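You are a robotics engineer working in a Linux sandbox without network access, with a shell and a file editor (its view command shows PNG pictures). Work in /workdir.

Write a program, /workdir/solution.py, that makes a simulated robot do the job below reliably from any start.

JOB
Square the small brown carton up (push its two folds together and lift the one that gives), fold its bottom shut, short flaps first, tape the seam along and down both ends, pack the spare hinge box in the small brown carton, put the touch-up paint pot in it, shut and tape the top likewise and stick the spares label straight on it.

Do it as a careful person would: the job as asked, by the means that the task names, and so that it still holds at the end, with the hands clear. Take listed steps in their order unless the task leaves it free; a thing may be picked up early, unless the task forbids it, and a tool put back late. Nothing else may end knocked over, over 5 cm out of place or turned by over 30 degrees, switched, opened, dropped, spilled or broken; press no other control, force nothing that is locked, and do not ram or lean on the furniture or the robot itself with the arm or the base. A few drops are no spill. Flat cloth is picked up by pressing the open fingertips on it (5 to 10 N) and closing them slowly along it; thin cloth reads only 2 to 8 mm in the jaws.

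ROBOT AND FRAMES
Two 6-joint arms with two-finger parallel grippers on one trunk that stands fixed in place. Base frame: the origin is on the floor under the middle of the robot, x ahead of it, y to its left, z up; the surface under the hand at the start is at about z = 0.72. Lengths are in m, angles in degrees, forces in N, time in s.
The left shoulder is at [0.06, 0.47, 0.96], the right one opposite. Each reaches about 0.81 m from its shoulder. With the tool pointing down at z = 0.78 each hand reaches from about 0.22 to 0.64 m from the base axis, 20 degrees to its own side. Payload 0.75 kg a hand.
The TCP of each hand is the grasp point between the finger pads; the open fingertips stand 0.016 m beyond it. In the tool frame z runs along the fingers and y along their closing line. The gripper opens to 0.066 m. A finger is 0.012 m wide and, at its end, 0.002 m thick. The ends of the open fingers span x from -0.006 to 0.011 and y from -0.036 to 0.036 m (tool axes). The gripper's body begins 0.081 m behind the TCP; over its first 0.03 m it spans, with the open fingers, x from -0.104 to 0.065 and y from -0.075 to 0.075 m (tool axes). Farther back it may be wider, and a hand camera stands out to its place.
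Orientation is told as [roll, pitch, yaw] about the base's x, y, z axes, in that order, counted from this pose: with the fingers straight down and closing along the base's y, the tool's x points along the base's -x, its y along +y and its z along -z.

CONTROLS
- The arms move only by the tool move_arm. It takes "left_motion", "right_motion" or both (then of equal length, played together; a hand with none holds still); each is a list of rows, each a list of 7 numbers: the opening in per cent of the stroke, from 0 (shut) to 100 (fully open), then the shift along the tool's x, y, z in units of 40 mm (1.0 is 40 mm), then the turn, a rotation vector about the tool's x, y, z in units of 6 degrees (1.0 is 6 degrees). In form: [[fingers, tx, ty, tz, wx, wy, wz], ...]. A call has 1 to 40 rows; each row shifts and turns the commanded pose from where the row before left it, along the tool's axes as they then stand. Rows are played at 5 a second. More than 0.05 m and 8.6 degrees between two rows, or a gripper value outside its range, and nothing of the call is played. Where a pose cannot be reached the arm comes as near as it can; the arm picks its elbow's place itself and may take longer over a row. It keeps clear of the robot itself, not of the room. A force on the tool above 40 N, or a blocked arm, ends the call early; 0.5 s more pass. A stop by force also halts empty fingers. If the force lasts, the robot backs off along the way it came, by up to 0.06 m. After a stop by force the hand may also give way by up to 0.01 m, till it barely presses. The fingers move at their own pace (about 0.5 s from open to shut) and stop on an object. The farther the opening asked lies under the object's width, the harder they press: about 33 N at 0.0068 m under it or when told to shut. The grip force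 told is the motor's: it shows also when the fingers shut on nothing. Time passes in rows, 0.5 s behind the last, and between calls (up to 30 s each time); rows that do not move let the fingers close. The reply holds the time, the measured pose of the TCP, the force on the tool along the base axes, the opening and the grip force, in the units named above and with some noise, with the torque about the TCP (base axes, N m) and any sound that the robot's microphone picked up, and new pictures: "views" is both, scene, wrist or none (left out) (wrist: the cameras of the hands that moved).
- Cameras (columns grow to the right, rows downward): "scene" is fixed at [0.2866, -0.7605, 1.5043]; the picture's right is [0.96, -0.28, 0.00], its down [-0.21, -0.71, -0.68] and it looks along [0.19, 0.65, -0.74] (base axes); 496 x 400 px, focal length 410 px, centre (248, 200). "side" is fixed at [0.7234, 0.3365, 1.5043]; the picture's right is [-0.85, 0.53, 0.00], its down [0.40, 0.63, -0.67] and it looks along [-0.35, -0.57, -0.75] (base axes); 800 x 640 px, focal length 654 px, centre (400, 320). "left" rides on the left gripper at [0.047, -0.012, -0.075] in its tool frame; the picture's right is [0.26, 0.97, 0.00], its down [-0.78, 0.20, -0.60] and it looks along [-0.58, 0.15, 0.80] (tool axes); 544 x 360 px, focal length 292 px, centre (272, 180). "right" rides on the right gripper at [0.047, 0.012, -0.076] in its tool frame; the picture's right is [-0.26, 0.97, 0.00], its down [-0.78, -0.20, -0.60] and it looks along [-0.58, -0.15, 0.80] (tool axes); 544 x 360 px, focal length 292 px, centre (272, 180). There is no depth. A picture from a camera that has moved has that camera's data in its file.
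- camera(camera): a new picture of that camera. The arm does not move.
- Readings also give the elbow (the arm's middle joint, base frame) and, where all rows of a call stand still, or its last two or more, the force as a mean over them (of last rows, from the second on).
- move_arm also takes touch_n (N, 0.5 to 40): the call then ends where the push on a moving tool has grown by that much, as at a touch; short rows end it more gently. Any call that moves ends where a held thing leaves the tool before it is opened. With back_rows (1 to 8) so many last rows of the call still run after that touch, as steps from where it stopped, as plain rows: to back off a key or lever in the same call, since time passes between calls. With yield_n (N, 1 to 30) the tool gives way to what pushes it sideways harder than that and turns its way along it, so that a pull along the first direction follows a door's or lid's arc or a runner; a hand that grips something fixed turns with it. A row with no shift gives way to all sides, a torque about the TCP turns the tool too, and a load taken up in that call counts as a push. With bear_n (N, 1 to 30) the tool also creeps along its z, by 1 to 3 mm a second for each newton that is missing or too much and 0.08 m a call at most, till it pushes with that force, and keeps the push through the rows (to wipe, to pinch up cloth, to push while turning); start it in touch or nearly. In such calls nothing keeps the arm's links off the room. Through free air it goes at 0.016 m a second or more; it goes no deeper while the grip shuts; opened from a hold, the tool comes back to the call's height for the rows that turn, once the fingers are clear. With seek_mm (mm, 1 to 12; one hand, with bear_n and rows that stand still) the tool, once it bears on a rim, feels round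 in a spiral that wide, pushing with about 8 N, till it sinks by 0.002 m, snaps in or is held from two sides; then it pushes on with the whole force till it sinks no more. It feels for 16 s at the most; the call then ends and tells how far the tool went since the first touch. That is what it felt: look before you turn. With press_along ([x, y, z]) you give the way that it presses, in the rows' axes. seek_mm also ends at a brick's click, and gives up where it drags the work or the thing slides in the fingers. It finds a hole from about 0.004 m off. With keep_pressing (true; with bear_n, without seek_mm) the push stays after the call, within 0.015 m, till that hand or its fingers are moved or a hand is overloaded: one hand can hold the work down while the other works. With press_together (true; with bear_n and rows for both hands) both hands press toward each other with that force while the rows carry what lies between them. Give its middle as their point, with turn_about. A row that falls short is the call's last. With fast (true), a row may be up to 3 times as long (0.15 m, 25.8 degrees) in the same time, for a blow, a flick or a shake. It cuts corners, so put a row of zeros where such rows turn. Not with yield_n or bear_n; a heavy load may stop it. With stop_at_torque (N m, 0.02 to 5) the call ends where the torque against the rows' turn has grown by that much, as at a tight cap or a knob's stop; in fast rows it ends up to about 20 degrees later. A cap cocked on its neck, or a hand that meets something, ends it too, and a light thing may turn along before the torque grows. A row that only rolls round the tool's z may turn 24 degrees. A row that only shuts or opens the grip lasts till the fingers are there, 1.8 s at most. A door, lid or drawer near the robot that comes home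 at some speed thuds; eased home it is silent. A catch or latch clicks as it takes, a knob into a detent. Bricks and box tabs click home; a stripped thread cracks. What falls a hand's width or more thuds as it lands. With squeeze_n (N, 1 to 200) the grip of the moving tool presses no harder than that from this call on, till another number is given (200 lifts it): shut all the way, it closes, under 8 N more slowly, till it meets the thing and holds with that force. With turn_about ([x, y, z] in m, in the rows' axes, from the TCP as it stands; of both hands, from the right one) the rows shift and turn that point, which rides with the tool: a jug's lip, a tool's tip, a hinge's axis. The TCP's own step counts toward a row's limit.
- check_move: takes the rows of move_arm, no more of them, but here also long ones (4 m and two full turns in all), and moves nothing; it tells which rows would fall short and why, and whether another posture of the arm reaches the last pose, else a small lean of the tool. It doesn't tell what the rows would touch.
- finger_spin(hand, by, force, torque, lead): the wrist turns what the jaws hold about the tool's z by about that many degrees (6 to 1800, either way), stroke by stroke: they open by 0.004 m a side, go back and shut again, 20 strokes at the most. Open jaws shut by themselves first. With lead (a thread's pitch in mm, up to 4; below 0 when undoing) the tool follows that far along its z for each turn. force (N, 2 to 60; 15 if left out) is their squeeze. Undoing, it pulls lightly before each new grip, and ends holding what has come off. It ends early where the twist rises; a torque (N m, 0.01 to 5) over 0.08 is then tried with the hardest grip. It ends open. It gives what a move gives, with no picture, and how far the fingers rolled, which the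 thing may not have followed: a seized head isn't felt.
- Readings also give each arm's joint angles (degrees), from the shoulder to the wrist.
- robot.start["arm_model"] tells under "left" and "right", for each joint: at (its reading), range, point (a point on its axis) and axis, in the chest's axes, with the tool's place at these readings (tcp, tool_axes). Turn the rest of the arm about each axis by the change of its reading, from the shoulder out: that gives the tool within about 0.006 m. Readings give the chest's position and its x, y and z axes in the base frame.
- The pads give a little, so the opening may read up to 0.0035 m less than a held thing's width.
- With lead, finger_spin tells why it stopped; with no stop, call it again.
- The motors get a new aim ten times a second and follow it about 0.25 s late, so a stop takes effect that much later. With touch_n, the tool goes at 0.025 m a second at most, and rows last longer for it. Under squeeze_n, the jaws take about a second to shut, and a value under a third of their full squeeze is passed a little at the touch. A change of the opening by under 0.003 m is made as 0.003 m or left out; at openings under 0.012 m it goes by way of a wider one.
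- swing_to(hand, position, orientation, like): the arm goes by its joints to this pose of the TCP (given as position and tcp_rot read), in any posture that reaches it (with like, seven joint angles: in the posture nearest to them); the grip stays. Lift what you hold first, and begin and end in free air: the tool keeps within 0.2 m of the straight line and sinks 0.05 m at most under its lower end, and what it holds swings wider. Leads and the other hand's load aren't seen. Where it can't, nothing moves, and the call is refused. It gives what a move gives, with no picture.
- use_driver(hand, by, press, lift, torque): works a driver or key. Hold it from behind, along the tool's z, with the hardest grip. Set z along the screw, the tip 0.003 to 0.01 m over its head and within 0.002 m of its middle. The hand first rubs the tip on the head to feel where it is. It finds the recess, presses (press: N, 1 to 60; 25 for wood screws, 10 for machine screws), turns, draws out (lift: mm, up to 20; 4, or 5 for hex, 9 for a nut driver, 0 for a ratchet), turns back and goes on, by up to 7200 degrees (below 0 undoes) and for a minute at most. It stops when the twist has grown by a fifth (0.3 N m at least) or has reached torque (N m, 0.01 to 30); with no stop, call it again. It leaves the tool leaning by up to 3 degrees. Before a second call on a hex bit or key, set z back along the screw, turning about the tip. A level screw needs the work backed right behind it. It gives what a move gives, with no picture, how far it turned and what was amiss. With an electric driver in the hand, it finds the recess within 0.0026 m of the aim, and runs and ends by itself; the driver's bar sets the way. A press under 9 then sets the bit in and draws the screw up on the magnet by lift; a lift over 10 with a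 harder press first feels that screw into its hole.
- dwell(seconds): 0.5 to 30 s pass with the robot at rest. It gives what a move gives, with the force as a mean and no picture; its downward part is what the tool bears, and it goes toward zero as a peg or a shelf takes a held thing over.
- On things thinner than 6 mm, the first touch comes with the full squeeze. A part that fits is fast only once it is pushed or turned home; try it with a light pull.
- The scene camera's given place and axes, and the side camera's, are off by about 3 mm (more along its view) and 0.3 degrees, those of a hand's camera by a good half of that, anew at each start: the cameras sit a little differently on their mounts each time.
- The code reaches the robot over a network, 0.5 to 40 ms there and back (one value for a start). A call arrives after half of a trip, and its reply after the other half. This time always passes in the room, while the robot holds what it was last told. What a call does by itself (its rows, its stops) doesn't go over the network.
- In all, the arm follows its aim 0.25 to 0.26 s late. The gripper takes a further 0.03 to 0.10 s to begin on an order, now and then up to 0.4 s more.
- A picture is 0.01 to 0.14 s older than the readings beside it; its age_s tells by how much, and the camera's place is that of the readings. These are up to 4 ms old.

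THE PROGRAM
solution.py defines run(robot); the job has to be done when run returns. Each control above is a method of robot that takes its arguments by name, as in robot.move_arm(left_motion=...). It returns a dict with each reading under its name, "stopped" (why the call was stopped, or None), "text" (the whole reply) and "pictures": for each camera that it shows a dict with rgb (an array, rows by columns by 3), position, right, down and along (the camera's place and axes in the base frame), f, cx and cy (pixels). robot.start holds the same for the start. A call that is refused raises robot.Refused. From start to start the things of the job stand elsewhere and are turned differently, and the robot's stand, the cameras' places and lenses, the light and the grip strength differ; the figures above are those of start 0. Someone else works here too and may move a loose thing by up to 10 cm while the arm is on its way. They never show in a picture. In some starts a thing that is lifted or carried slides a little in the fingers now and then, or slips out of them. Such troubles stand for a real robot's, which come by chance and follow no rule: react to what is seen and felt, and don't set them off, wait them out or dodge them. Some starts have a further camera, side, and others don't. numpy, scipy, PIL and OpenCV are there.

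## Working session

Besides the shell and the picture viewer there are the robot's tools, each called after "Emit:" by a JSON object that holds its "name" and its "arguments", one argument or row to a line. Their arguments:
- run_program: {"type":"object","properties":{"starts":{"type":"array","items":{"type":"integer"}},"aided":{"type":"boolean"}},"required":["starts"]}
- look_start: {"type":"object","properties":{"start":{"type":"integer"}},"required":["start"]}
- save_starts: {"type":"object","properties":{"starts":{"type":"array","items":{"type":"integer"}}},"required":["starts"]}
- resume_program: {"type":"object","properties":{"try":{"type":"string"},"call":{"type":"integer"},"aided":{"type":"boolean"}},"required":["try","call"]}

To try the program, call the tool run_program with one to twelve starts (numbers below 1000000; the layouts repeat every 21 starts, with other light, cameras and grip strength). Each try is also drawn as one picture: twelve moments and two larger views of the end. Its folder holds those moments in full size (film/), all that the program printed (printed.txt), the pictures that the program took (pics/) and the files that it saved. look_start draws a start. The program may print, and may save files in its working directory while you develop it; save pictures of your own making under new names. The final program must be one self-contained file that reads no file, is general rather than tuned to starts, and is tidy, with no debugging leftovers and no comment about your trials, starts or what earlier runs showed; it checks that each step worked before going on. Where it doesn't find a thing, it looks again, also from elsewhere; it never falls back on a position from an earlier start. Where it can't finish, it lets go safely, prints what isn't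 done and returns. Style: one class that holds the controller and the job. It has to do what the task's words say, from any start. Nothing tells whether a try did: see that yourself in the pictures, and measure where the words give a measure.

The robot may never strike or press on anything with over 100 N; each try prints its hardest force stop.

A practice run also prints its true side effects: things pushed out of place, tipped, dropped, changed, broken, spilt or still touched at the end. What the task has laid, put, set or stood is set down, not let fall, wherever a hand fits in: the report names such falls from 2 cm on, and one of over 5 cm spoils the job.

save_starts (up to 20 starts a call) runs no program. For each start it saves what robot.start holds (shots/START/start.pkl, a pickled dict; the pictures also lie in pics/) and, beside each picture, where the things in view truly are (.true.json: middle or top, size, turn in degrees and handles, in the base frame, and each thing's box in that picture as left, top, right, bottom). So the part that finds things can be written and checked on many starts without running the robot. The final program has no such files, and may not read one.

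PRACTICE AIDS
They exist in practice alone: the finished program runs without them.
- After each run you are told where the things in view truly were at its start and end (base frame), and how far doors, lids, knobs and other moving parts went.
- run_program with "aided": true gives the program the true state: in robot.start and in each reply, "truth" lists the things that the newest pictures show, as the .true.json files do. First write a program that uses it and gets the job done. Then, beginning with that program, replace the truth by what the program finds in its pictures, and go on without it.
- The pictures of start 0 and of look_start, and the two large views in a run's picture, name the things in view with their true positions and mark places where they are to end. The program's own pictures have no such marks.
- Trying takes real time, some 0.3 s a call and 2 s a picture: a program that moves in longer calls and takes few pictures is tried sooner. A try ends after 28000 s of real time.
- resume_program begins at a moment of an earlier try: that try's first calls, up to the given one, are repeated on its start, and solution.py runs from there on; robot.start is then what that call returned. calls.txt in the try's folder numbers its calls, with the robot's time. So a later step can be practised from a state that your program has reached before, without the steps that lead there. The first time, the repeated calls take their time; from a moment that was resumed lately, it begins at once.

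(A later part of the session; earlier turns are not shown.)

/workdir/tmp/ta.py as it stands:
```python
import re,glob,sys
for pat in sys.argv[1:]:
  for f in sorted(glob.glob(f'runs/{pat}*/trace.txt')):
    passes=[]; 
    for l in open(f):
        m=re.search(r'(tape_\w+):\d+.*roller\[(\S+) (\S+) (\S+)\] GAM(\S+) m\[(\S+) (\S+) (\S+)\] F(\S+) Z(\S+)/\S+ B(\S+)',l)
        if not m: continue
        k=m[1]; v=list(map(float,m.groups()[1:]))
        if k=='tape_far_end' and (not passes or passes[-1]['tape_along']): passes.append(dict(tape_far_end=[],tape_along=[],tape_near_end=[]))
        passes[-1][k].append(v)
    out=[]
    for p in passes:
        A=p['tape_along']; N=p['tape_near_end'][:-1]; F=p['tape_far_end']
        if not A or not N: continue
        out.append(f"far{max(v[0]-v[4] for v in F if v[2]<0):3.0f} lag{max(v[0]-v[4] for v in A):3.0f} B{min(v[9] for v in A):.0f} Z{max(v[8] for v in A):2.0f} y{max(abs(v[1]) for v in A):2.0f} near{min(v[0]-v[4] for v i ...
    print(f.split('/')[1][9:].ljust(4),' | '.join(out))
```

Emit:
{"name": "run_program", "arguments": {
  "starts": [16,604,626,648,670,692],
  "aided": true
}}

```text
start 16: the program ran to its end; ended at 1091 s after 568 calls; force stops 0; side effects: none; picture: runs/091_start16/film.png
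truly, at the start (base frame, m): small brown carton middle [0.391, -0.12, 0.722], turned -98.0 degrees; spare hinge box middle [0.395, -0.442, 0.741], turned -10.0 degrees; small brown carton inside top [0.347, -0.114, 0.808], turned -98.0 degrees; touch-up paint pot middle [0.55, -0.453, 0.748], turned -82.0 degrees; spares label middle [0.497, 0.126, 0.795], turned -90.0 degrees; small brown carton left bottom flap middle [0.307, -0.073, 0.729], turned to 0.0 degrees (shut 90.0, open 0.0); small brown carton front bottom flap middle [0.298, -0.107, 0.722], turned to 0.0 degrees (shut 90.0, open 0.0); small brown carton left wall middle [0.396, -0.085, 0.729], turned to 2.0 degrees (shut 90.0, open 0.0); red tape gun middle [0.46, -0.583, 0.749], turned -8.0 degrees; small brown carton back wall middle [0.369, -0.288, 0.732], turned to 178.0 degrees (shut 90.0, open 0.0); small brown carton back top flap middle [0.462, -0.301, 0.732], turned to 0.0 degrees (shut 90.0, open 0.0); small brown carton left top flap middle [0.485, -0.097, 0.729], turned to 0.0 degrees (shut 90.0, open 0.0); small brown carton back bottom flap middle [0.276, -0.275, 0.732], turned to 0.0 degrees (shut 90.0, open 0.0); label feeder middle [0.523, 0.126, 0.757], turned -90.0 degrees; small brown carton front top flap middle [0.484, -0.132, 0.722], turned to 0.0 degrees (shut 90.0, open 0.0)
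truly, at the end (base frame, m): small brown carton middle [0.318, -0.164, 0.772], turned 146.0 degrees; spare hinge box middle [0.346, -0.124, 0.744], turned -124.0 degrees; touch-up paint pot middle [0.39, -0.058, 0.751], turned -76.0 degrees; spares label middle [0.386, -0.057, 0.825], turned -123.0 degrees; small brown carton front top flap middle [0.342, -0.128, 0.823], turned to 90.2 degrees (shut 90.0, open 0.0); small brown carton left top flap middle [0.428, -0.136, 0.818], turned to 91.3 degrees (shut 90.0, open 0.0)
truly, parts that move: small brown carton left bottom flap turns from 90 (shut) to 0 (open) degrees: 0 at the start, 0 to 159.9 on the way, 92.5 at the end; small brown carton front bottom flap turns from 90 (shut) to 0 (open) degrees: 0 at the start, -3.4 to 90.5 on the way, 90 at the end; small brown carton left wall turns from 90 (shut) to 0 (open) degrees: 2 at the start, 2 to 135 on the way, 87.8 at the end; small brown carton back wall turns from 90 (shut) to 0 (open) degrees: 178 at the start, 45 to 178 on the way, 92.2 at the end; small brown carton back top flap turns from 90 (shut) to 0 (open) degrees: 0 at the start, -1.8 to 90.4 on the way, 90.4 at the end; small brown carton left top flap turns from 90 (shut) to 0 (open) degrees: 0 at the start, -0.5 to 164.3 on the way, 91.3 at the end; small brown carton back bottom flap turns from 90 (shut) to 0 (open) degrees: 0 at the start, -2 to 90.4 on the way, 90 at the end; small brown carton front top flap turns from 90 (shut) to 0 (open) degrees: 0 at the start, -0.5 to 90.3 on the way, 90.2 at the end
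#25 all [-3 -4 0] box[-6 -2 -1] feeder[-1 -4 0] gun[-5 -1 0] leaflet[-2 -5 0] pot[-6 -3 0]
#210 gun in hand [-80 -26 -9] 52.6 true [-82 -28 -2] 52.5 roller err [-2 -2 7]
#455 gun in hand [-80 -27 -11] 50.9 true [-83 -28 -4] 50.2 roller err [-2 0 5]
#562 label 2.2 0.35 [364 -90 -34][90 96 90 91] label[-1 40 0] inhand[-169 86 234] y-123.0 t0
The carton is packed, taped and labelled.

start 604: the program ran to its end; ended at 1105 s after 580 calls; force stops 0; side effects: none; picture: runs/091_start604/film.png
truly, at the start (base frame, m): small brown carton middle [0.391, -0.12, 0.722], turned -98.0 degrees; spare hinge box middle [0.395, -0.442, 0.741], turned -10.0 degrees; small brown carton inside top [0.347, -0.114, 0.808], turned -98.0 degrees; touch-up paint pot middle [0.55, -0.453, 0.748], turned -82.0 degrees; spares label middle [0.497, 0.126, 0.795], turned -90.0 degrees; small brown carton back wall middle [0.369, -0.288, 0.732], turned to 178.0 degrees (shut 90.0, open 0.0); small brown carton back bottom flap middle [0.276, -0.275, 0.732], turned to 0.0 degrees (shut 90.0, open 0.0); small brown carton left bottom flap middle [0.307, -0.073, 0.729], turned to 0.0 degrees (shut 90.0, open 0.0); small brown carton left wall middle [0.396, -0.085, 0.729], turned to 2.0 degrees (shut 90.0, open 0.0); small brown carton back top flap middle [0.462, -0.301, 0.732], turned to 0.0 degrees (shut 90.0, open 0.0); small brown carton right top flap middle [0.453, -0.335, 0.725], turned to -0.0 degrees (shut 90.0, open 0.0); small brown carton front bottom flap middle [0.298, -0.107, 0.722], turned to 0.0 degrees (shut 90.0, open 0.0); small brown carton left top flap middle [0.485, -0.097, 0.729], turned to 0.0 degrees (shut 90.0, open 0.0); label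 feeder middle [0.523, 0.126, 0.757], turned -90.0 degrees; small brown carton front top flap middle [0.484, -0.132, 0.722], turned to 0.0 degrees (shut 90.0, open 0.0); red tape gun middle [0.46, -0.583, 0.749], turned -8.0 degrees
truly, at the end (base frame, m): small brown carton middle [0.322, -0.165, 0.772], turned 147.0 degrees; spare hinge box middle [0.353, -0.117, 0.744], turned -123.0 degrees; small brown carton inside top [0.37, -0.092, 0.728], turned 147.0 degrees; touch-up paint pot middle [0.395, -0.058, 0.751], turned -72.0 degrees; spares label middle [0.388, -0.055, 0.825], turned -123.0 degrees; small brown carton front top flap middle [0.346, -0.129, 0.823], turned to 90.2 degrees (shut 90.0, open 0.0); small brown carton left top flap middle [0.432, -0.135, 0.816], turned to 94.1 degrees (shut 90.0, open 0.0)
truly, parts that move: small brown carton back wall turns from 90 (shut) to 0 (open) degrees: 178 at the start, 45 to 178 on the way, 92.1 at the end; small brown carton back bottom flap turns from 90 (shut) to 0 (open) degrees: 0 at the start, -1.8 to 90.4 on the way, 90 at the end; small brown carton left bottom flap turns from 90 (shut) to 0 (open) degrees: 0 at the start, 0 to 160 on the way, 91 at the end; small brown carton left wall turns from 90 (shut) to 0 (open) degrees: 2 at the start, 2 to 135 on the way, 87.9 at the end; small brown carton back top flap turns from 90 (shut) to 0 (open) degrees: 0 at the start, -1.4 to 90.4 on the way, 90.4 at the end; small brown carton right top flap turns from 90 (shut) to 0 (open) degrees: -0 at the start, -0 to 155 on the way, 93.3 at the end; small brown carton front bottom flap turns from 90 (shut) to 0 (open) degrees: 0 at the start, -1.6 to 90.5 on the way, 90 at the end; small brown carton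 left top flap turns from 90 (shut) to 0 (open) degrees: 0 at the start, -0.6 to 156.9 on the way, 94.1 at the end
#25 all [-3 -4 0] box[-5 -3 1] feeder[1 -4 0] gun[-5 -3 -1] leaflet[-1 -5 0] pot[-5 -4 0]
#105 see stand_up:1618 [367 -80 0] 88 off [32 0 0] q [28 28] err [-2 -3 0] 88 []
#221 gun in hand [-80 -27 -6] 51.4 true [-80 -27 -1] 51.7 roller err [0 -2 6]
#470 gun in hand [-83 -27 -7] 51.8 true [-83 -26 -1] 51.3 roller err [0 -1 4]
#574 label 0.4 0.36 [368 -90 -34][90 93 90 94] label[-3 41 0] inhand[-167 83 234] y-123.0 t0
The carton is packed, taped and labelled.

start 626: the program ran to its end; ended at 1096 s after 579 calls; force stops 0; side effects: none; picture: runs/091_start626/film.png
truly, at the start (base frame, m): spare hinge box middle [0.455, -0.417, 0.741], turned -151.0 degrees; small brown carton inside top [0.415, -0.055, 0.808], turned -90.0 degrees; touch-up paint pot middle [0.59, -0.41, 0.748], turned -90.0 degrees; spares label middle [0.544, 0.16, 0.795], turned -90.0 degrees; small brown carton left bottom flap middle [0.37, -0.02, 0.729], turned to 0.0 degrees (shut 90.0, open 0.0); small brown carton right wall middle [0.46, -0.26, 0.725], turned to 2.0 degrees (shut 90.0, open 0.0); small brown carton back wall middle [0.46, -0.225, 0.732], turned to 178.0 degrees (shut 90.0, open 0.0); small brown carton front bottom flap middle [0.366, -0.055, 0.722], turned to 0.0 degrees (shut 90.0, open 0.0); small brown carton right bottom flap middle [0.37, -0.26, 0.725], turned to -0.0 degrees (shut 90.0, open 0.0); small brown carton back bottom flap middle [0.366, -0.225, 0.732], turned to 0.0 degrees (shut 90.0, open 0.0); small brown carton right top flap middle [0.55, -0.26, 0.725], turned to -0.0 degrees (shut 90.0, open 0.0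); small brown carton back top flap middle [0.554, -0.225, 0.732], turned to 0.0 degrees (shut 90.0, open 0.0); small brown carton left wall middle [0.46, -0.02, 0.729], turned to 2.0 degrees (shut 90.0, open 0.0); red tape gun middle [0.471, -0.537, 0.749], turned 0.0 degrees; small brown carton left top flap middle [0.55, -0.02, 0.729], turned to 0.0 degrees (shut 90.0, open 0.0); small brown carton front top flap middle [0.554, -0.055, 0.722], turned to 0.0 degrees (shut 90.0, open 0.0)
truly, at the end (base frame, m): small brown carton middle [0.339, -0.166, 0.772], turned 146.0 degrees; spare hinge box middle [0.363, -0.125, 0.744], turned -125.0 degrees; small brown carton inside top [0.387, -0.094, 0.728], turned 146.0 degrees; touch-up paint pot middle [0.411, -0.054, 0.751], turned -79.0 degrees; spares label middle [0.407, -0.054, 0.825], turned -124.0 degrees; small brown carton front top flap middle [0.363, -0.13, 0.823], turned to 90.2 degrees (shut 90.0, open 0.0); small brown carton left top flap middle [0.45, -0.137, 0.818], turned to 91.1 degrees (shut 90.0, open 0.0)
truly, parts that move: small brown carton left bottom flap turns from 90 (shut) to 0 (open) degrees: 0 at the start, 0 to 159.4 on the way, 89.7 at the end; small brown carton right wall turns from 90 (shut) to 0 (open) degrees: 2 at the start, 2 to 135 on the way, 88 at the end; small brown carton back wall turns from 90 (shut) to 0 (open) degrees: 178 at the start, 45 to 178 on the way, 92 at the end; small brown carton front bottom flap turns from 90 (shut) to 0 (open) degrees: 0 at the start, -2.7 to 90.4 on the way, 90 at the end; small brown carton right bottom flap turns from 90 (shut) to 0 (open) degrees: -0 at the start, -0.2 to 158 on the way, 89.9 at the end; small brown carton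 back bottom flap turns from 90 (shut) to 0 (open) degrees: 0 at the start, -3.1 to 90.4 on the way, 90 at the end; small brown carton right top flap turns from 90 (shut) to 0 (open) degrees: -0 at the start, -0 to 155.9 on the way, 94.8 at the end; small brown carton back top flap turns from 90 (shut) to 0 (open) degrees: 0 at the start, -1.4 to 90.4 on the way, 90.4 at the end
#25 all [2 1 0] box[3 3 1] feeder[3 2 0] gun[4 5 0] leaflet[5 4 0] pot[4 3 0]
#226 gun in hand [-85 -25 -8] 51.1 true [-85 -26 -10] 50.9 roller err [0 0 -3]
#467 gun in hand [-83 -25 -7] 52.0 true [-83 -26 -9] 51.4 roller err [0 -1 -5]
#573 label -0.2 0.38 [384 -92 -34][90 95 90 91] label[-2 44 0] inhand[-189 72 231] y-124.0 t0
The carton is packed, taped and labelled.

start 648: the program ran to its end; ended at 1035 s after 558 calls; force stops 0; side effects: none; picture: runs/091_start648/film.png
truly, at the start (base frame, m): small brown carton middle [0.41, -0.105, 0.722], turned -90.0 degrees; spare hinge box middle [0.42, -0.46, 0.741], turned 0.0 degrees; small brown carton inside top [0.365, -0.105, 0.808], turned -90.0 degrees; touch-up paint pot middle [0.54, -0.46, 0.748], turned -90.0 degrees; spares label middle [0.494, 0.11, 0.795], turned -90.0 degrees; small brown carton back bottom flap middle [0.316, -0.275, 0.732], turned to 0.0 degrees (shut 90.0, open 0.0); small brown carton back wall middle [0.41, -0.275, 0.732], turned to 178.0 degrees (shut 90.0, open 0.0); small brown carton left bottom flap middle [0.32, -0.07, 0.729], turned to 0.0 degrees (shut 90.0, open 0.0); small brown carton front bottom flap middle [0.316, -0.105, 0.722], turned to 0.0 degrees (shut 90.0, open 0.0); small brown carton left wall middle [0.41, -0.07, 0.729], turned to 2.0 degrees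 (shut 90.0, open 0.0); small brown carton right top flap middle [0.5, -0.31, 0.725], turned to -0.0 degrees (shut 90.0, open 0.0); small brown carton back top flap middle [0.504, -0.275, 0.732], turned to 0.0 degrees (shut 90.0, open 0.0); small brown carton left top flap middle [0.5, -0.07, 0.729], turned to 0.0 degrees (shut 90.0, open 0.0); red tape gun middle [0.421, -0.587, 0.749], turned 0.0 degrees; label feeder middle [0.52, 0.11, 0.757], turned -90.0 degrees; small brown carton front top flap middle [0.504, -0.105, 0.722], turned to 0.0 degrees (shut 90.0, open 0.0)
truly, at the end (base frame, m): small brown carton middle [0.339, -0.168, 0.772], turned 145.0 degrees; spare hinge box middle [0.365, -0.127, 0.744], turned -125.0 degrees; touch-up paint pot middle [0.41, -0.059, 0.751], turned -80.0 degrees; spares label middle [0.409, -0.062, 0.825], turned -124.0 degrees; small brown carton front top flap middle [0.363, -0.133, 0.823], turned to 90.2 degrees (shut 90.0, open 0.0); small brown carton left top flap middle [0.449, -0.141, 0.818], turned to 91.3 degrees (shut 90.0, open 0.0)
truly, parts that move: small brown carton back bottom flap turns from 90 (shut) to 0 (open) degrees: 0 at the start, -3.4 to 90.4 on the way, 90 at the end; small brown carton back wall turns from 90 (shut) to 0 (open) degrees: 178 at the start, 45 to 178 on the way, 92.2 at the end; small brown carton left bottom flap turns from 90 (shut) to 0 (open) degrees: 0 at the start, -0.2 to 160.9 on the way, 92.1 at the end; small brown carton front bottom flap turns from 90 (shut) to 0 (open) degrees: 0 at the start, -4.1 to 90.4 on the way, 90 at the end; small brown carton left wall turns from 90 (shut) to 0 (open) degrees: 2 at the start, 2 to 135 on the way, 87.8 at the end;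 small brown carton right top flap turns from 90 (shut) to 0 (open) degrees: -0 at the start, -0 to 157.3 on the way, 95.1 at the end; small brown carton back top flap turns from 90 (shut) to 0 (open) degrees: 0 at the start, -1.7 to 90.4 on the way, 90.4 at the end; small brown carton left top flap turns from 90 (shut) to 0 (open) degrees: 0 at the start, -0.5 to 155 on the way, 91.3 at the end
#25 all [0 -1 0] box[2 1 0] feeder[0 2 0] gun[3 3 0] leaflet[2 4 0] pot[2 2 0]
#210 gun in hand [-81 -27 -9] 50.5 true [-81 -29 -9] 51.0 roller err [0 -1 2]
#447 gun in hand [-83 -27 -7] 51.8 true [-83 -28 -7] 51.7 roller err [0 -1 0]
#552 label 0.8 0.33 [385 -95 -34][90 95 90 91] label[1 41 0] inhand[-194 74 227] y-124.0 t0
The carton is packed, taped and labelled.

start 670: the program ran to its end; ended at 1039 s after 559 calls; force stops 0; side effects: none; picture: runs/091_start670/film.png
truly, at the start (base frame, m): small brown carton middle [0.41, -0.105, 0.722], turned -90.0 degrees; spare hinge box middle [0.42, -0.46, 0.741], turned 0.0 degrees; small brown carton inside top [0.365, -0.105, 0.808], turned -90.0 degrees; touch-up paint pot middle [0.54, -0.46, 0.748], turned -90.0 degrees; spares label middle [0.494, 0.11, 0.795], turned -90.0 degrees; small brown carton left bottom flap middle [0.32, -0.07, 0.729], turned to 0.0 degrees (shut 90.0, open 0.0); small brown carton front bottom flap middle [0.316, -0.105, 0.722], turned to 0.0 degrees (shut 90.0, open 0.0); small brown carton left wall middle [0.41, -0.07, 0.729], turned to 2.0 degrees (shut 90.0, open 0.0); small brown carton back bottom flap middle [0.316, -0.275, 0.732], turned to 0.0 degrees (shut 90.0, open 0.0); small brown carton back wall middle [0.41, -0.275, 0.732], turned to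 178.0 degrees (shut 90.0, open 0.0); small brown carton left top flap middle [0.5, -0.07, 0.729], turned to 0.0 degrees (shut 90.0, open 0.0); label feeder middle [0.52, 0.11, 0.757], turned -90.0 degrees; small brown carton front top flap middle [0.504, -0.105, 0.722], turned to 0.0 degrees (shut 90.0, open 0.0); small brown carton back top flap middle [0.504, -0.275, 0.732], turned to 0.0 degrees (shut 90.0, open 0.0); red tape gun middle [0.421, -0.587, 0.749], turned 0.0 degrees
truly, at the end (base frame, m): small brown carton middle [0.344, -0.167, 0.772], turned 147.0 degrees; spare hinge box middle [0.37, -0.126, 0.744], turned -123.0 degrees; touch-up paint pot middle [0.411, -0.057, 0.751], turned -78.0 degrees; spares label middle [0.413, -0.055, 0.825], turned -123.0 degrees; small brown carton front top flap middle [0.367, -0.13, 0.823], turned to 90.2 degrees (shut 90.0, open 0.0); small brown carton left top flap middle [0.454, -0.136, 0.816], turned to 93.7 degrees (shut 90.0, open 0.0)
truly, parts that move: small brown carton left bottom flap turns from 90 (shut) to 0 (open) degrees: 0 at the start, 0 to 159.6 on the way, 89.7 at the end; small brown carton front bottom flap turns from 90 (shut) to 0 (open) degrees: 0 at the start, -2.7 to 90.4 on the way, 90 at the end; small brown carton left wall turns from 90 (shut) to 0 (open) degrees: 2 at the start, 2 to 135 on the way, 87.9 at the end; small brown carton back bottom flap turns from 90 (shut) to 0 (open) degrees: 0 at the start, -2.8 to 90.4 on the way, 90 at the end; small brown carton back wall turns from 90 (shut) to 0 (open) degrees: 178 at the start, 45 to 178 on the way, 92.1 at the end; small brown carton left top flap turns from 90 (shut) to 0 (open) degrees: 0 at the start, -0.6 to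 156.5 on the way, 93.7 at the end; small brown carton front top flap turns from 90 (shut) to 0 (open) degrees: 0 at the start, -0.7 to 90.4 on the way, 90.2 at the end; small brown carton back top flap turns from 90 (shut) to 0 (open) degrees: 0 at the start, -1.3 to 90.4 on the way, 90.4 at the end
#25 all [-1 -2 0] box[-1 -1 0] feeder[2 -2 0] gun[-2 1 -1] leaflet[1 -2 0] pot[-2 -1 0]
#206 gun in hand [-82 -26 -8] 51.7 true [-83 -28 -5] 51.3 roller err [0 -2 1]
#239 STOP put_back:1861 stopped in row 13 (right hand): the held thing left the tool; the commanded pose is now th
Going on after a mishap: the gun has slipped out of the fingers.
#239 RECOVER ['shut_and_tape:2015', 'put_back:1861', 'travel:1112', 'take_route:1099', 'play:2363', 'play:987', 'take_stop:824'] C[305 -151 856] -25 t90 w88
#448 gun in hand [-89 -26 -7] 53.3 true [-91 -27 -2] 52.8 roller err [-3 -2 3]
#553 label -1.0 0.35 [388 -92 -33][90 94 90 94] label[1 44 0] inhand[-173 84 233] y-123.0 t0
The carton is packed, taped and labelled.

start 692: the program ran to its end; ended at 1081 s after 602 calls; force stops 0; side effects: none; picture: runs/091_start692/film.png
truly, at the start (base frame, m): small brown carton middle [0.41, -0.105, 0.722], turned -90.0 degrees; spare hinge box middle [0.42, -0.46, 0.741], turned 0.0 degrees; small brown carton inside top [0.365, -0.105, 0.808], turned -90.0 degrees; touch-up paint pot middle [0.54, -0.46, 0.748], turned -90.0 degrees; spares label middle [0.494, 0.11, 0.795], turned -90.0 degrees; small brown carton left bottom flap middle [0.32, -0.07, 0.729], turned to 0.0 degrees (shut 90.0, open 0.0); small brown carton front bottom flap middle [0.316, -0.105, 0.722], turned to 0.0 degrees (shut 90.0, open 0.0); small brown carton left wall middle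 [0.41, -0.07, 0.729], turned to 2.0 degrees (shut 90.0, open 0.0); small brown carton left top flap middle [0.5, -0.07, 0.729], turned to 0.0 degrees (shut 90.0, open 0.0); small brown carton front top flap middle [0.504, -0.105, 0.722], turned to 0.0 degrees (shut 90.0, open 0.0); label feeder middle [0.52, 0.11, 0.757], turned -90.0 degrees; small brown carton back bottom flap middle [0.316, -0.275, 0.732], turned to 0.0 degrees (shut 90.0, open 0.0); small brown carton right bottom flap middle [0.32, -0.31, 0.725], turned to -0.0 degrees (shut 90.0, open 0.0); small brown carton back wall middle [0.41, -0.275, 0.732], turned to 178.0 degrees (shut 90.0, open 0.0); small brown carton right wall middle [0.41, -0.31, 0.725], turned to 2.0 degrees (shut 90.0, open 0.0); small brown carton back top flap middle [0.504, -0.275, 0.732], turned to 0.0 degrees (shut 90.0, open 0.0)
truly, at the end (base frame, m): small brown carton middle [0.341, -0.163, 0.772], turned 146.0 degrees; spare hinge box middle [0.364, -0.122, 0.744], turned -124.0 degrees; small brown carton inside top [0.39, -0.091, 0.728], turned 146.0 degrees; touch-up paint pot middle [0.412, -0.055, 0.751], turned -79.0 degrees; spares label middle [0.413, -0.058, 0.825], turned -123.0 degrees; small brown carton front top flap middle [0.365, -0.127, 0.823], turned to 90.2 degrees (shut 90.0, open 0.0); small brown carton left top flap middle [0.451, -0.135, 0.817], turned to 93.4 degrees (shut 90.0, open 0.0)
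truly, parts that move: small brown carton left bottom flap turns from 90 (shut) to 0 (open) degrees: 0 at the start, 0 to 159.6 on the way, 92.4 at the end; small brown carton front bottom flap turns from 90 (shut) to 0 (open) degrees: 0 at the start, -2.1 to 90.4 on the way, 90 at the end; small brown carton left wall turns from 90 (shut) to 0 (open) degrees: 2 at the start, 2 to 135 on the way, 87.8 at the end; small brown carton left top flap turns from 90 (shut) to 0 (open) degrees: 0 at the start, -0.2 to 155.8 on the way, 93.4 at the end; small brown carton front top flap turns from 90 (shut) to 0 (open) degrees: 0 at the start, -1 to 90.4 on the way, 90.2 at the end; small brown carton back bottom flap turns from 90 (shut) to 0 (open) degrees: 0 at the start, -1.9 to 90.4 on the way, 90 at the end; small brown carton right bottom flap turns from 90 (shut) to 0 (open) degrees: -0 at the start, -0.5 to 156.3 on the way, 89.8 at the end; small brown carton back wall turns from 90 (shut) to 0 (open) degrees: 178 at the start, 45 to 178 on the way, 92.2 at the end
#25 all [0 0 0] box[2 1 0] feeder[2 2 0] gun[3 2 -1] leaflet[4 2 0] pot[2 1 0]
#220 gun in hand [-81 -27 -9] 50.8 true [-81 -28 -8] 50.7 roller err [0 -2 1]
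#325 STOP grasp:2080 stopped in row 5 (right hand): the held thing left the tool; the commanded pose is now the
Going on after a mishap: the box has slipped out of the fingers.
#325 RECOVER ['pack:2112', 'put_in:2134', 'grasp:2080', 'move:1006', 'play:2363', 'play:987', 'take_stop:824'] C[358 -172 772] -176 t90 w88
#490 gun in hand [-81 -27 -6] 52.1 true [-82 -28 -6] 52.7 roller err [-1 -2 2]
#596 label 2.5 0.28 [387 -90 -34][90 96 90 93] label[4 41 0] inhand[-196 69 223] y-123.0 t0
The carton is packed, taped and labelled.
```

```bash
cd /workdir && python3 tmp/ta.py 091; for f in runs/091_*/trace.txt; do echo -n "$(echo $f | cut -d_ -f2 | cut -d/ -f1): "; grep -A1 "TEXT tape_near_end.*snap" $f | grep -v TEXT | grep -o "tape_near_end:[0-9]*\|B[0-9]*$" | tr '\n' ' ' | sed 's/tape_near_end://g'; echo; done
```

```text
16   far 17 lag  1 B87 Z12 y 4 near -16 y 7 dG 1 | far 21 lag  2 B88 Z14 y 3 near -14 y 7 dG 0
604  far 23 lag  0 B88 Z14 y 8 near -14 y 9 dG 1 | far 23 lag  1 B88 Z13 y 4 near -14 y 6 dG 0
626  far 11 lag  5 B87 Z10 y 5 near -12 y 9 dG 2 | far 12 lag  2 B88 Z11 y 4 near -13 y 7 dG 2
648  far 12 lag  1 B89 Z12 y 2 near -11 y 9 dG 3 | far 12 lag  3 B87 Z10 y 3 near -12 y 8 dG 0
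670  far 24 lag  2 B88 Z10 y11 near -16 y15 dG 2 | far 24 lag  0 B89 Z12 y 3 near -13 y 6 dG 0
692  far 25 lag  4 B88 Z13 y 6 near -14 y 7 dG 1 | far 24 lag  2 B87 Z12 y 3 near -12 y 5 dG 2
start16: 1975 B52 1973 B38 1975 B51 
start604: 1975 B51 1973 B38 1975 B52 
start626: 1975 B52 1973 B37 1975 B51 
start648: 1975 B52 1973 B37 1975 B51 
start670: 1975 B49 1973 B38 1975 B52 
start692: 1975 B52 1973 B38 1975 B51 
```

View /workdir/runs/091_start670/film.png

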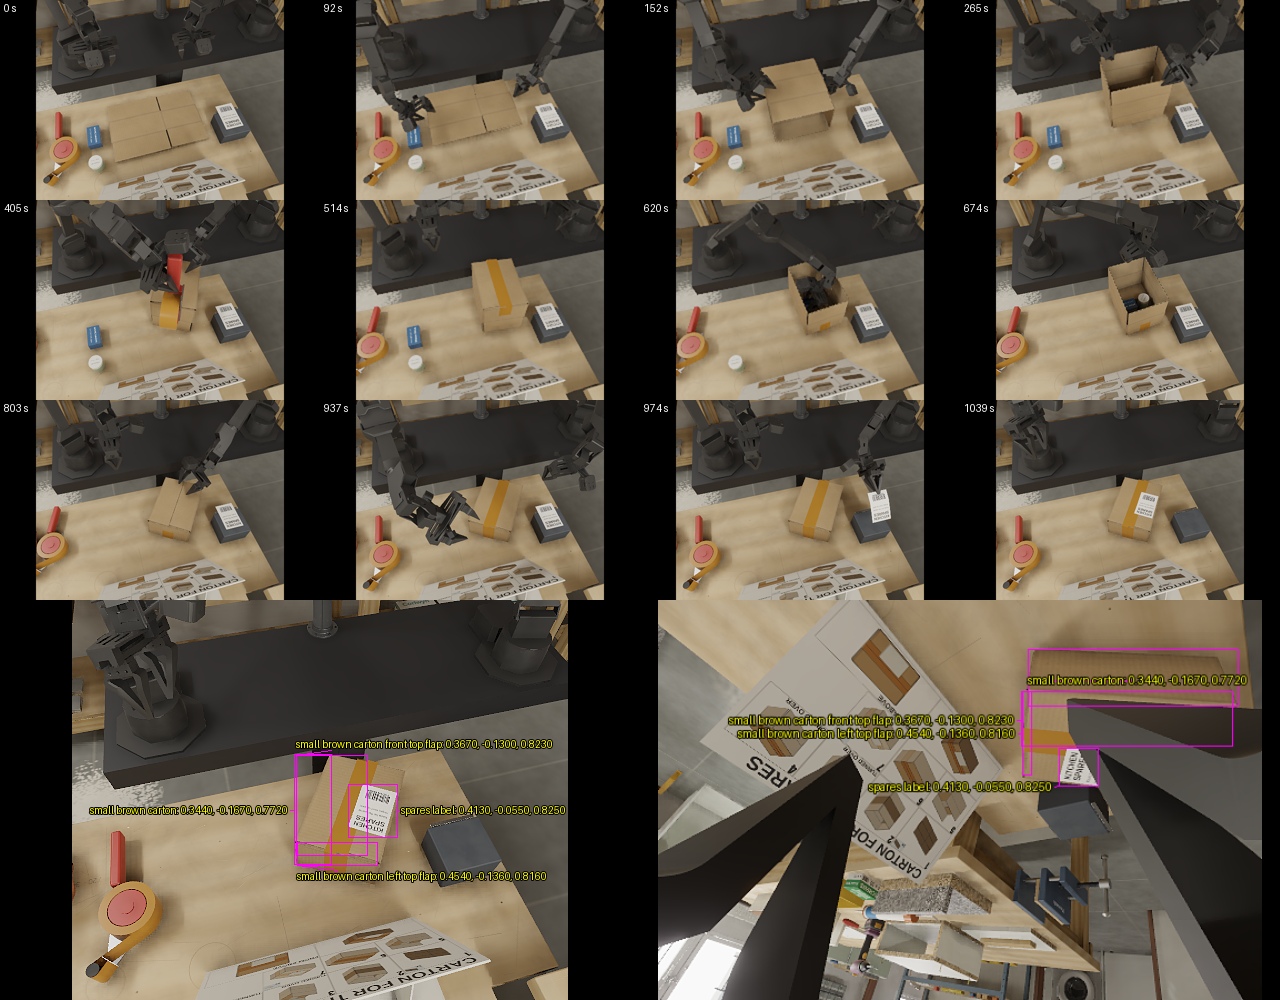

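```bash
cd /workdir && cp -r src old/src_091 && cat src/a_geom.py src/b_cam.py src/c_body.py
```

```text
"""Make up, pack, tape and label the small brown carton with two arms."""
import itertools
from contextlib import suppress

import cv2
import numpy as np
from scipy.optimize import least_squares
from scipy.spatial.transform import Rotation

HANDS = ('left', 'right')
X, Y, Z = np.eye(3)
TABLE = 0.72


# ---------------------------------------------------------------- geometry

def vec(*a):
    return np.array(a, float)


def norm(v):
    return float(np.linalg.norm(v))


def unit(v):
    v = np.asarray(v, float)
    return v / np.linalg.norm(v)


def cosd(a):
    return np.cos(np.radians(a))


def sind(a):
    return np.sin(np.radians(a))


def wrap(a, period=360.0):
    return (a + period / 2) % period - period / 2


def heading(v):
    return float(np.degrees(np.arctan2(v[1], v[0])))


def rotvec(v):
    """Rotation matrix of a rotation vector in radians."""
    return cv2.Rodrigues(np.asarray(v, float))[0]


def rot(axis, degrees):
    return rotvec(axis * (np.radians(degrees) / norm(axis)))


def log_rot(R):
    return Rotation.from_matrix(R).as_rotvec()


def angle_between(Ra, Rb):
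    return float(np.degrees(np.arccos(np.clip((np.sum(Ra * Rb) - 1) / 2, -1, 1))))


def between(a, b, share):
    """The pose at a share of the straight way from pose a to pose b."""
    return a[0] + (b[0] - a[0]) * share, a[1] @ rotvec(log_rot(a[1].T @ b[1]) * share)


def frame(z, x=None, y=None):
    """Axes with the given z, and x or y as near to the given direction as can be."""
    z = unit(z)
    if y is None:
        x = unit(np.asarray(x, float) - z * np.dot(x, z))
        return np.column_stack([x, np.cross(z, x), z])
    y = unit(np.asarray(y, float) - z * np.dot(y, z))
    return np.column_stack([np.cross(y, z), y, z])


# -------------------------------------------------------------------- arms

DOWN = np.diag([-1.0, 1.0, -1.0])
SHOULDER = {'left': vec(0.06, 0.47, 0.96), 'right': vec(0.06, -0.47, 0.96)}
JOINT_SIGN = {'left': vec(-1, 1, 1, -1, 1, -1), 'right': vec(1, 1, 1, 1, 1, 1)}
JOINT_LOW = vec(-175, -104, 2, -175, -105, -175)
JOINT_HIGH = vec(175, 70, 178, 175, 126, 175)
UPPER_ARM = vec(0.0595, 0, 0.3)
FOREARM = 0.3
WRIST_TO_TCP = 0.1998
TIP = 0.016
CAMERA_MOUNT = {
    'left': (vec(0.0468, -0.0124, -0.0753), frame([-0.577, 0.153, 0.802], x=[0.256, 0.967, 0])),
    'right': (vec(0.0468, 0.0124, -0.0757), frame([-0.577, -0.153, 0.802], x=[-0.256, 0.967, 0])),
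}


def links(hand, q, error=None):
    """TCP, tool axes, elbow and wrist at the joint readings q.

    error: joint offsets (degrees), shift (mm) and tilt (degrees) of the arm's foot, link lengths (mm).
    """
    shoulder, upper, forearm, R = SHOULDER[hand], UPPER_ARM, FOREARM, np.eye(3)
    if error is not None:
        q = q + error[:6]
        shoulder = shoulder + error[6:9] * 1e-3
        R = rotvec(np.radians([error[9], error[10], 0]))
        upper, forearm = upper + vec(error[11], 0, error[12]) * 1e-3, forearm + error[13] * 1e-3
    q = np.asarray(q, float) * JOINT_SIGN[hand]
    R = R @ rot(Z, q[0]) @ rot(Y, q[1])
    elbow = shoulder + R @ upper
    R = R @ rot(Y, q[2])
    wrist = elbow + R[:, 2] * forearm
    R = R @ rot(Z, q[3]) @ rot(Y, q[4]) @ rot(Z, q[5])
    return wrist + R[:, 2] * WRIST_TO_TCP, R, elbow, wrist


def fk(hand, q, error=None):
    return links(hand, q, error)[:2]


def corrected(hand, q, error, p, R):
    """The true pose of something on the tool that the motors read as (p, R)."""
    (p_read, R_read), (p_true, R_true) = fk(hand, q), fk(hand, q, error)
    turn = R_true @ R_read.T
    return p_true + turn @ (p - p_read), turn @ R


def ik_all(hand, p, R):
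    """Both wrist postures for a pose (elbow up); none where it is out of reach."""
    w = p - R[:, 2] * WRIST_TO_TCP - SHOULDER[hand]
    upper = norm(UPPER_ARM)
    lean = np.degrees(np.arctan2(UPPER_ARM[0], UPPER_ARM[2]))
    c = (w @ w - upper ** 2 - FOREARM ** 2) / (2 * upper * FOREARM)
    if abs(c) > 1:
        return []
    bend = np.degrees(np.arccos(c))
    q1, q3 = heading(w), bend + lean
    q2 = np.degrees(np.arctan2(np.hypot(w[0], w[1]), w[2])
                    - np.arctan2(FOREARM * sind(bend), upper + FOREARM * cosd(bend))) - lean
    M = (rot(Z, q1) @ rot(Y, q2 + q3)).T @ R
    q5 = np.degrees(np.arccos(np.clip(M[2, 2], -1, 1)))
    q4, q6 = heading(M[:, 2]), heading([-M[2, 0], M[2, 1]])
    return [vec(q1, q2, q3, q4, q5, q6) * JOINT_SIGN[hand],
            vec(q1, q2, q3, wrap(q4 + 180), -q5, wrap(q6 + 180)) * JOINT_SIGN[hand]]


def ik(hand, p, R, near, error):
    """The joint readings, in the posture nearest to near, that truly bring the tool to a pose; or None."""
    aim_p, aim_R, q = p, R, near + error[:6]
    for _ in range(3):
        choices = ik_all(hand, aim_p, aim_R)
        if not choices:
            return None
        q = min(choices, key=lambda c: np.abs(c - q).sum())
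        got_p, got_R = fk(hand, q - error[:6], error)
        aim_p, aim_R = aim_p + p - got_p, R @ got_R.T @ aim_R
    return q - error[:6]


def joint_torques(hand, q, force, point):
    """The torques with which the joints exert a force at a point given in the tool's axes."""
    def place(angles):
        p, R = fk(hand, angles)
        return p + R @ point
    here = place(q)
    return np.array([(place(q + e * 0.01) - here) @ force for e in np.eye(6)]) / np.radians(0.01)


def elbow_bend(hand, pose):
    """How far the elbow is bent at a pose. A nearly straight arm cannot press: its friction reads as a high force."""
    return next((q[2] for q in ik_all(hand, *pose)), 0.0)


def joint_margin(q):
    return min((q - JOINT_LOW).min(), (JOINT_HIGH - q).min())


# ----------------------------------------------------------------- cameras

# The corners of a finger and its mount in the tool's axes, y counted from its pad.
FINGER = np.array([(x, y, z) for xs, ys, z in (((-0.006, 0.008), (0, 0.004), 0.018),
                                               ((-0.025, 0.024), (0.003, 0.028), -0.045),
                                               ((-0.02, 0.015), (0.003, 0.05), -0.07)) for x in xs for y in ys])


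def project(view, points):
    """Pixel coordinates (pixel centres at whole numbers) of base-frame points."""
    d = (np.asarray(points, float) - view['p']) @ view['R']
    return d[..., :2] / np.maximum(d[..., 2:], 1e-3) * view['f'] + view['c']


def rays(view, pixels):
    d = (np.asarray(pixels, float) - view['c']) / view['f']
    return np.concatenate([d, np.ones_like(d[..., :1])], -1) @ view['R'].T


def make_view(name, picture, q=None, opening=None):
    """A picture with its camera's data, the joint readings and the mask of what the fingers leave free."""
    rgb = np.ascontiguousarray(picture['rgb'])
    view = dict(name=name, rgb=rgb, q=q, f=picture['f'], c=vec(picture['cx'], picture['cy']) - 0.5,
                p0=np.array(picture['position'], float), R0=frame(picture['along'], x=picture['right']),
                free=np.ones(rgb.shape[:2], np.uint8))
    if name in HANDS:
        view['p'], view['R'] = CAMERA_MOUNT[name]
        for side in (1, -1):
            corners = (FINGER + Y * opening / 2) * vec(1, side, 1)
            cv2.fillConvexPoly(view['free'], cv2.convexHull(np.int32(project(view, corners))), 0)
    view['p'], view['R'] = view['p0'], view['R0']
    return view


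def camera_pose(view, error):
    """A camera's true pose, given its mounting error and, for a hand's camera, the arm's errors."""
    p, R = view['p0'], view['R0']
    if view['q'] is not None:
        p, R = corrected(view['name'], view['q'], error[6:], p, R)
    return p + R @ error[:3] * 1e-3, R @ rotvec(np.radians(error[3:6]))


def features(view):
    if 'features' not in view:
        grey = cv2.cvtColor(view['rgb'], cv2.COLOR_RGB2GRAY)
        grey = cv2.createCLAHE(2.0, (4, 4)).apply(cv2.GaussianBlur(grey, (0, 0), 0.6))
        sift = cv2.SIFT_create(1500, contrastThreshold=0.02, enable_precise_upscale=True)
        points, descriptors = sift.detectAndCompute(grey, view['free'])
        if descriptors is None:
            points, descriptors = [], np.zeros((0, 128), np.float32)
        view['features'] = (np.array([k.pt for k in points]).reshape(-1, 2),
                            np.sqrt(descriptors / (descriptors.sum(1, keepdims=True) + 1e-6)))
    return view['features']


def epipolar_error(a, b, da, db):
    """How far, in pixels, rays da from view a and db from view b miss each other."""
    base = b['p'] - a['p']
    na, nb = np.cross(base, da), np.cross(base, db)
    spread = (np.sum((na @ b['R'][:, :2]) ** 2, -1) / b['f'] ** 2
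              + np.sum((nb @ a['R'][:, :2]) ** 2, -1) / a['f'] ** 2)
    return np.sum(na * db, -1) / np.sqrt(spread + 1e-18)


def match(a, b, gate):
    """Pixel pairs that look alike in two views and lie within gate pixels of each other's epipolar line."""
    (pa, fa), (pb, fb) = features(a), features(b)
    if min(len(pa), len(pb)) < 3:
        return pa[:0], pb[:0]
    distance = np.sqrt(np.maximum(2 - 2 * fa @ fb.T, 0))
    best = distance.argmin(1)
    two = np.partition(distance, 1, axis=1)[:, :2]
    keep = (distance.argmin(0)[best] == np.arange(len(pa))) & (two[:, 0] < 0.85 * two[:, 1]) & (two[:, 0] < 0.5)
    pa, pb = pa[keep], pb[best[keep]]
    keep = np.abs(epipolar_error(a, b, rays(a, pa), rays(b, pb))) < gate
    return pa[keep], pb[keep]


# ------------------------------------------------------------------ clearance

def hand_balls(opening):
    """Balls (x, y, z, radius) in the tool's axes that cover the gripper."""
    balls = [(0.047, 0, -0.08, 0.028), (-0.07, 0, -0.135, 0.048), (0, 0, -0.15, 0.045), (0, 0, -0.2, 0.05),
             (0, 0, -0.095, 0.035)]
    for side in (1, -1):
        y = side * opening / 2
        balls += [(0, y + side * 0.002, 0.011, 0.006), (0, y + side * 0.007, -0.008, 0.013),
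                  (0, y + side * 0.014, -0.04, 0.024), (0, side * 0.05, -0.09, 0.035)]
    return np.array(balls)


def arm_balls(hand, q, error, on_tool):
    p, R, elbow, wrist = links(hand, q, error)
    forearm = [(*(wrist + (elbow - wrist) * k), 0.048) for k in (0.25, 0.5, 0.75, 1.0)]
    return np.vstack([np.column_stack([p + on_tool[:, :3] @ R.T, on_tool[:, 3]]), forearm])


def block(centre, size, yaw=0.0):
    """An obstacle: its middle, its half sizes and its axes."""
    return np.asarray(centre, float), np.asarray(size, float) / 2, rot(Z, yaw)


def gap_to_blocks(balls, blocks):
    gap = 1.0
    for centre, half, R in blocks:
        d = np.abs((balls[:, :3] - centre) @ R) - half
        gap = min(gap, (np.linalg.norm(np.maximum(d, 0), axis=1) + np.minimum(d.max(1), 0) - balls[:, 3]).min())
    return gap


def gap_between(a, b):
    return (np.linalg.norm(a[:, None, :3] - b[None, :, :3], axis=2) - a[:, None, 3] - b[None, :, 3]).min()


# The table, the robot's plinth, its two arm columns and the mast between them.
FIXTURES = [block((0.5, 0, TABLE - 0.5), (3, 3, 1)), block((-0.025, 0, 0.73), (0.4, 1.3, 0.2)),
            block((0.06, 0.47, 0.9), (0.11, 0.11, 0.2)), block((0.06, -0.47, 0.9), (0.11, 0.11, 0.2)),
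            block((-0.21, 0, 1.2), (0.08, 0.08, 0.9))]
```

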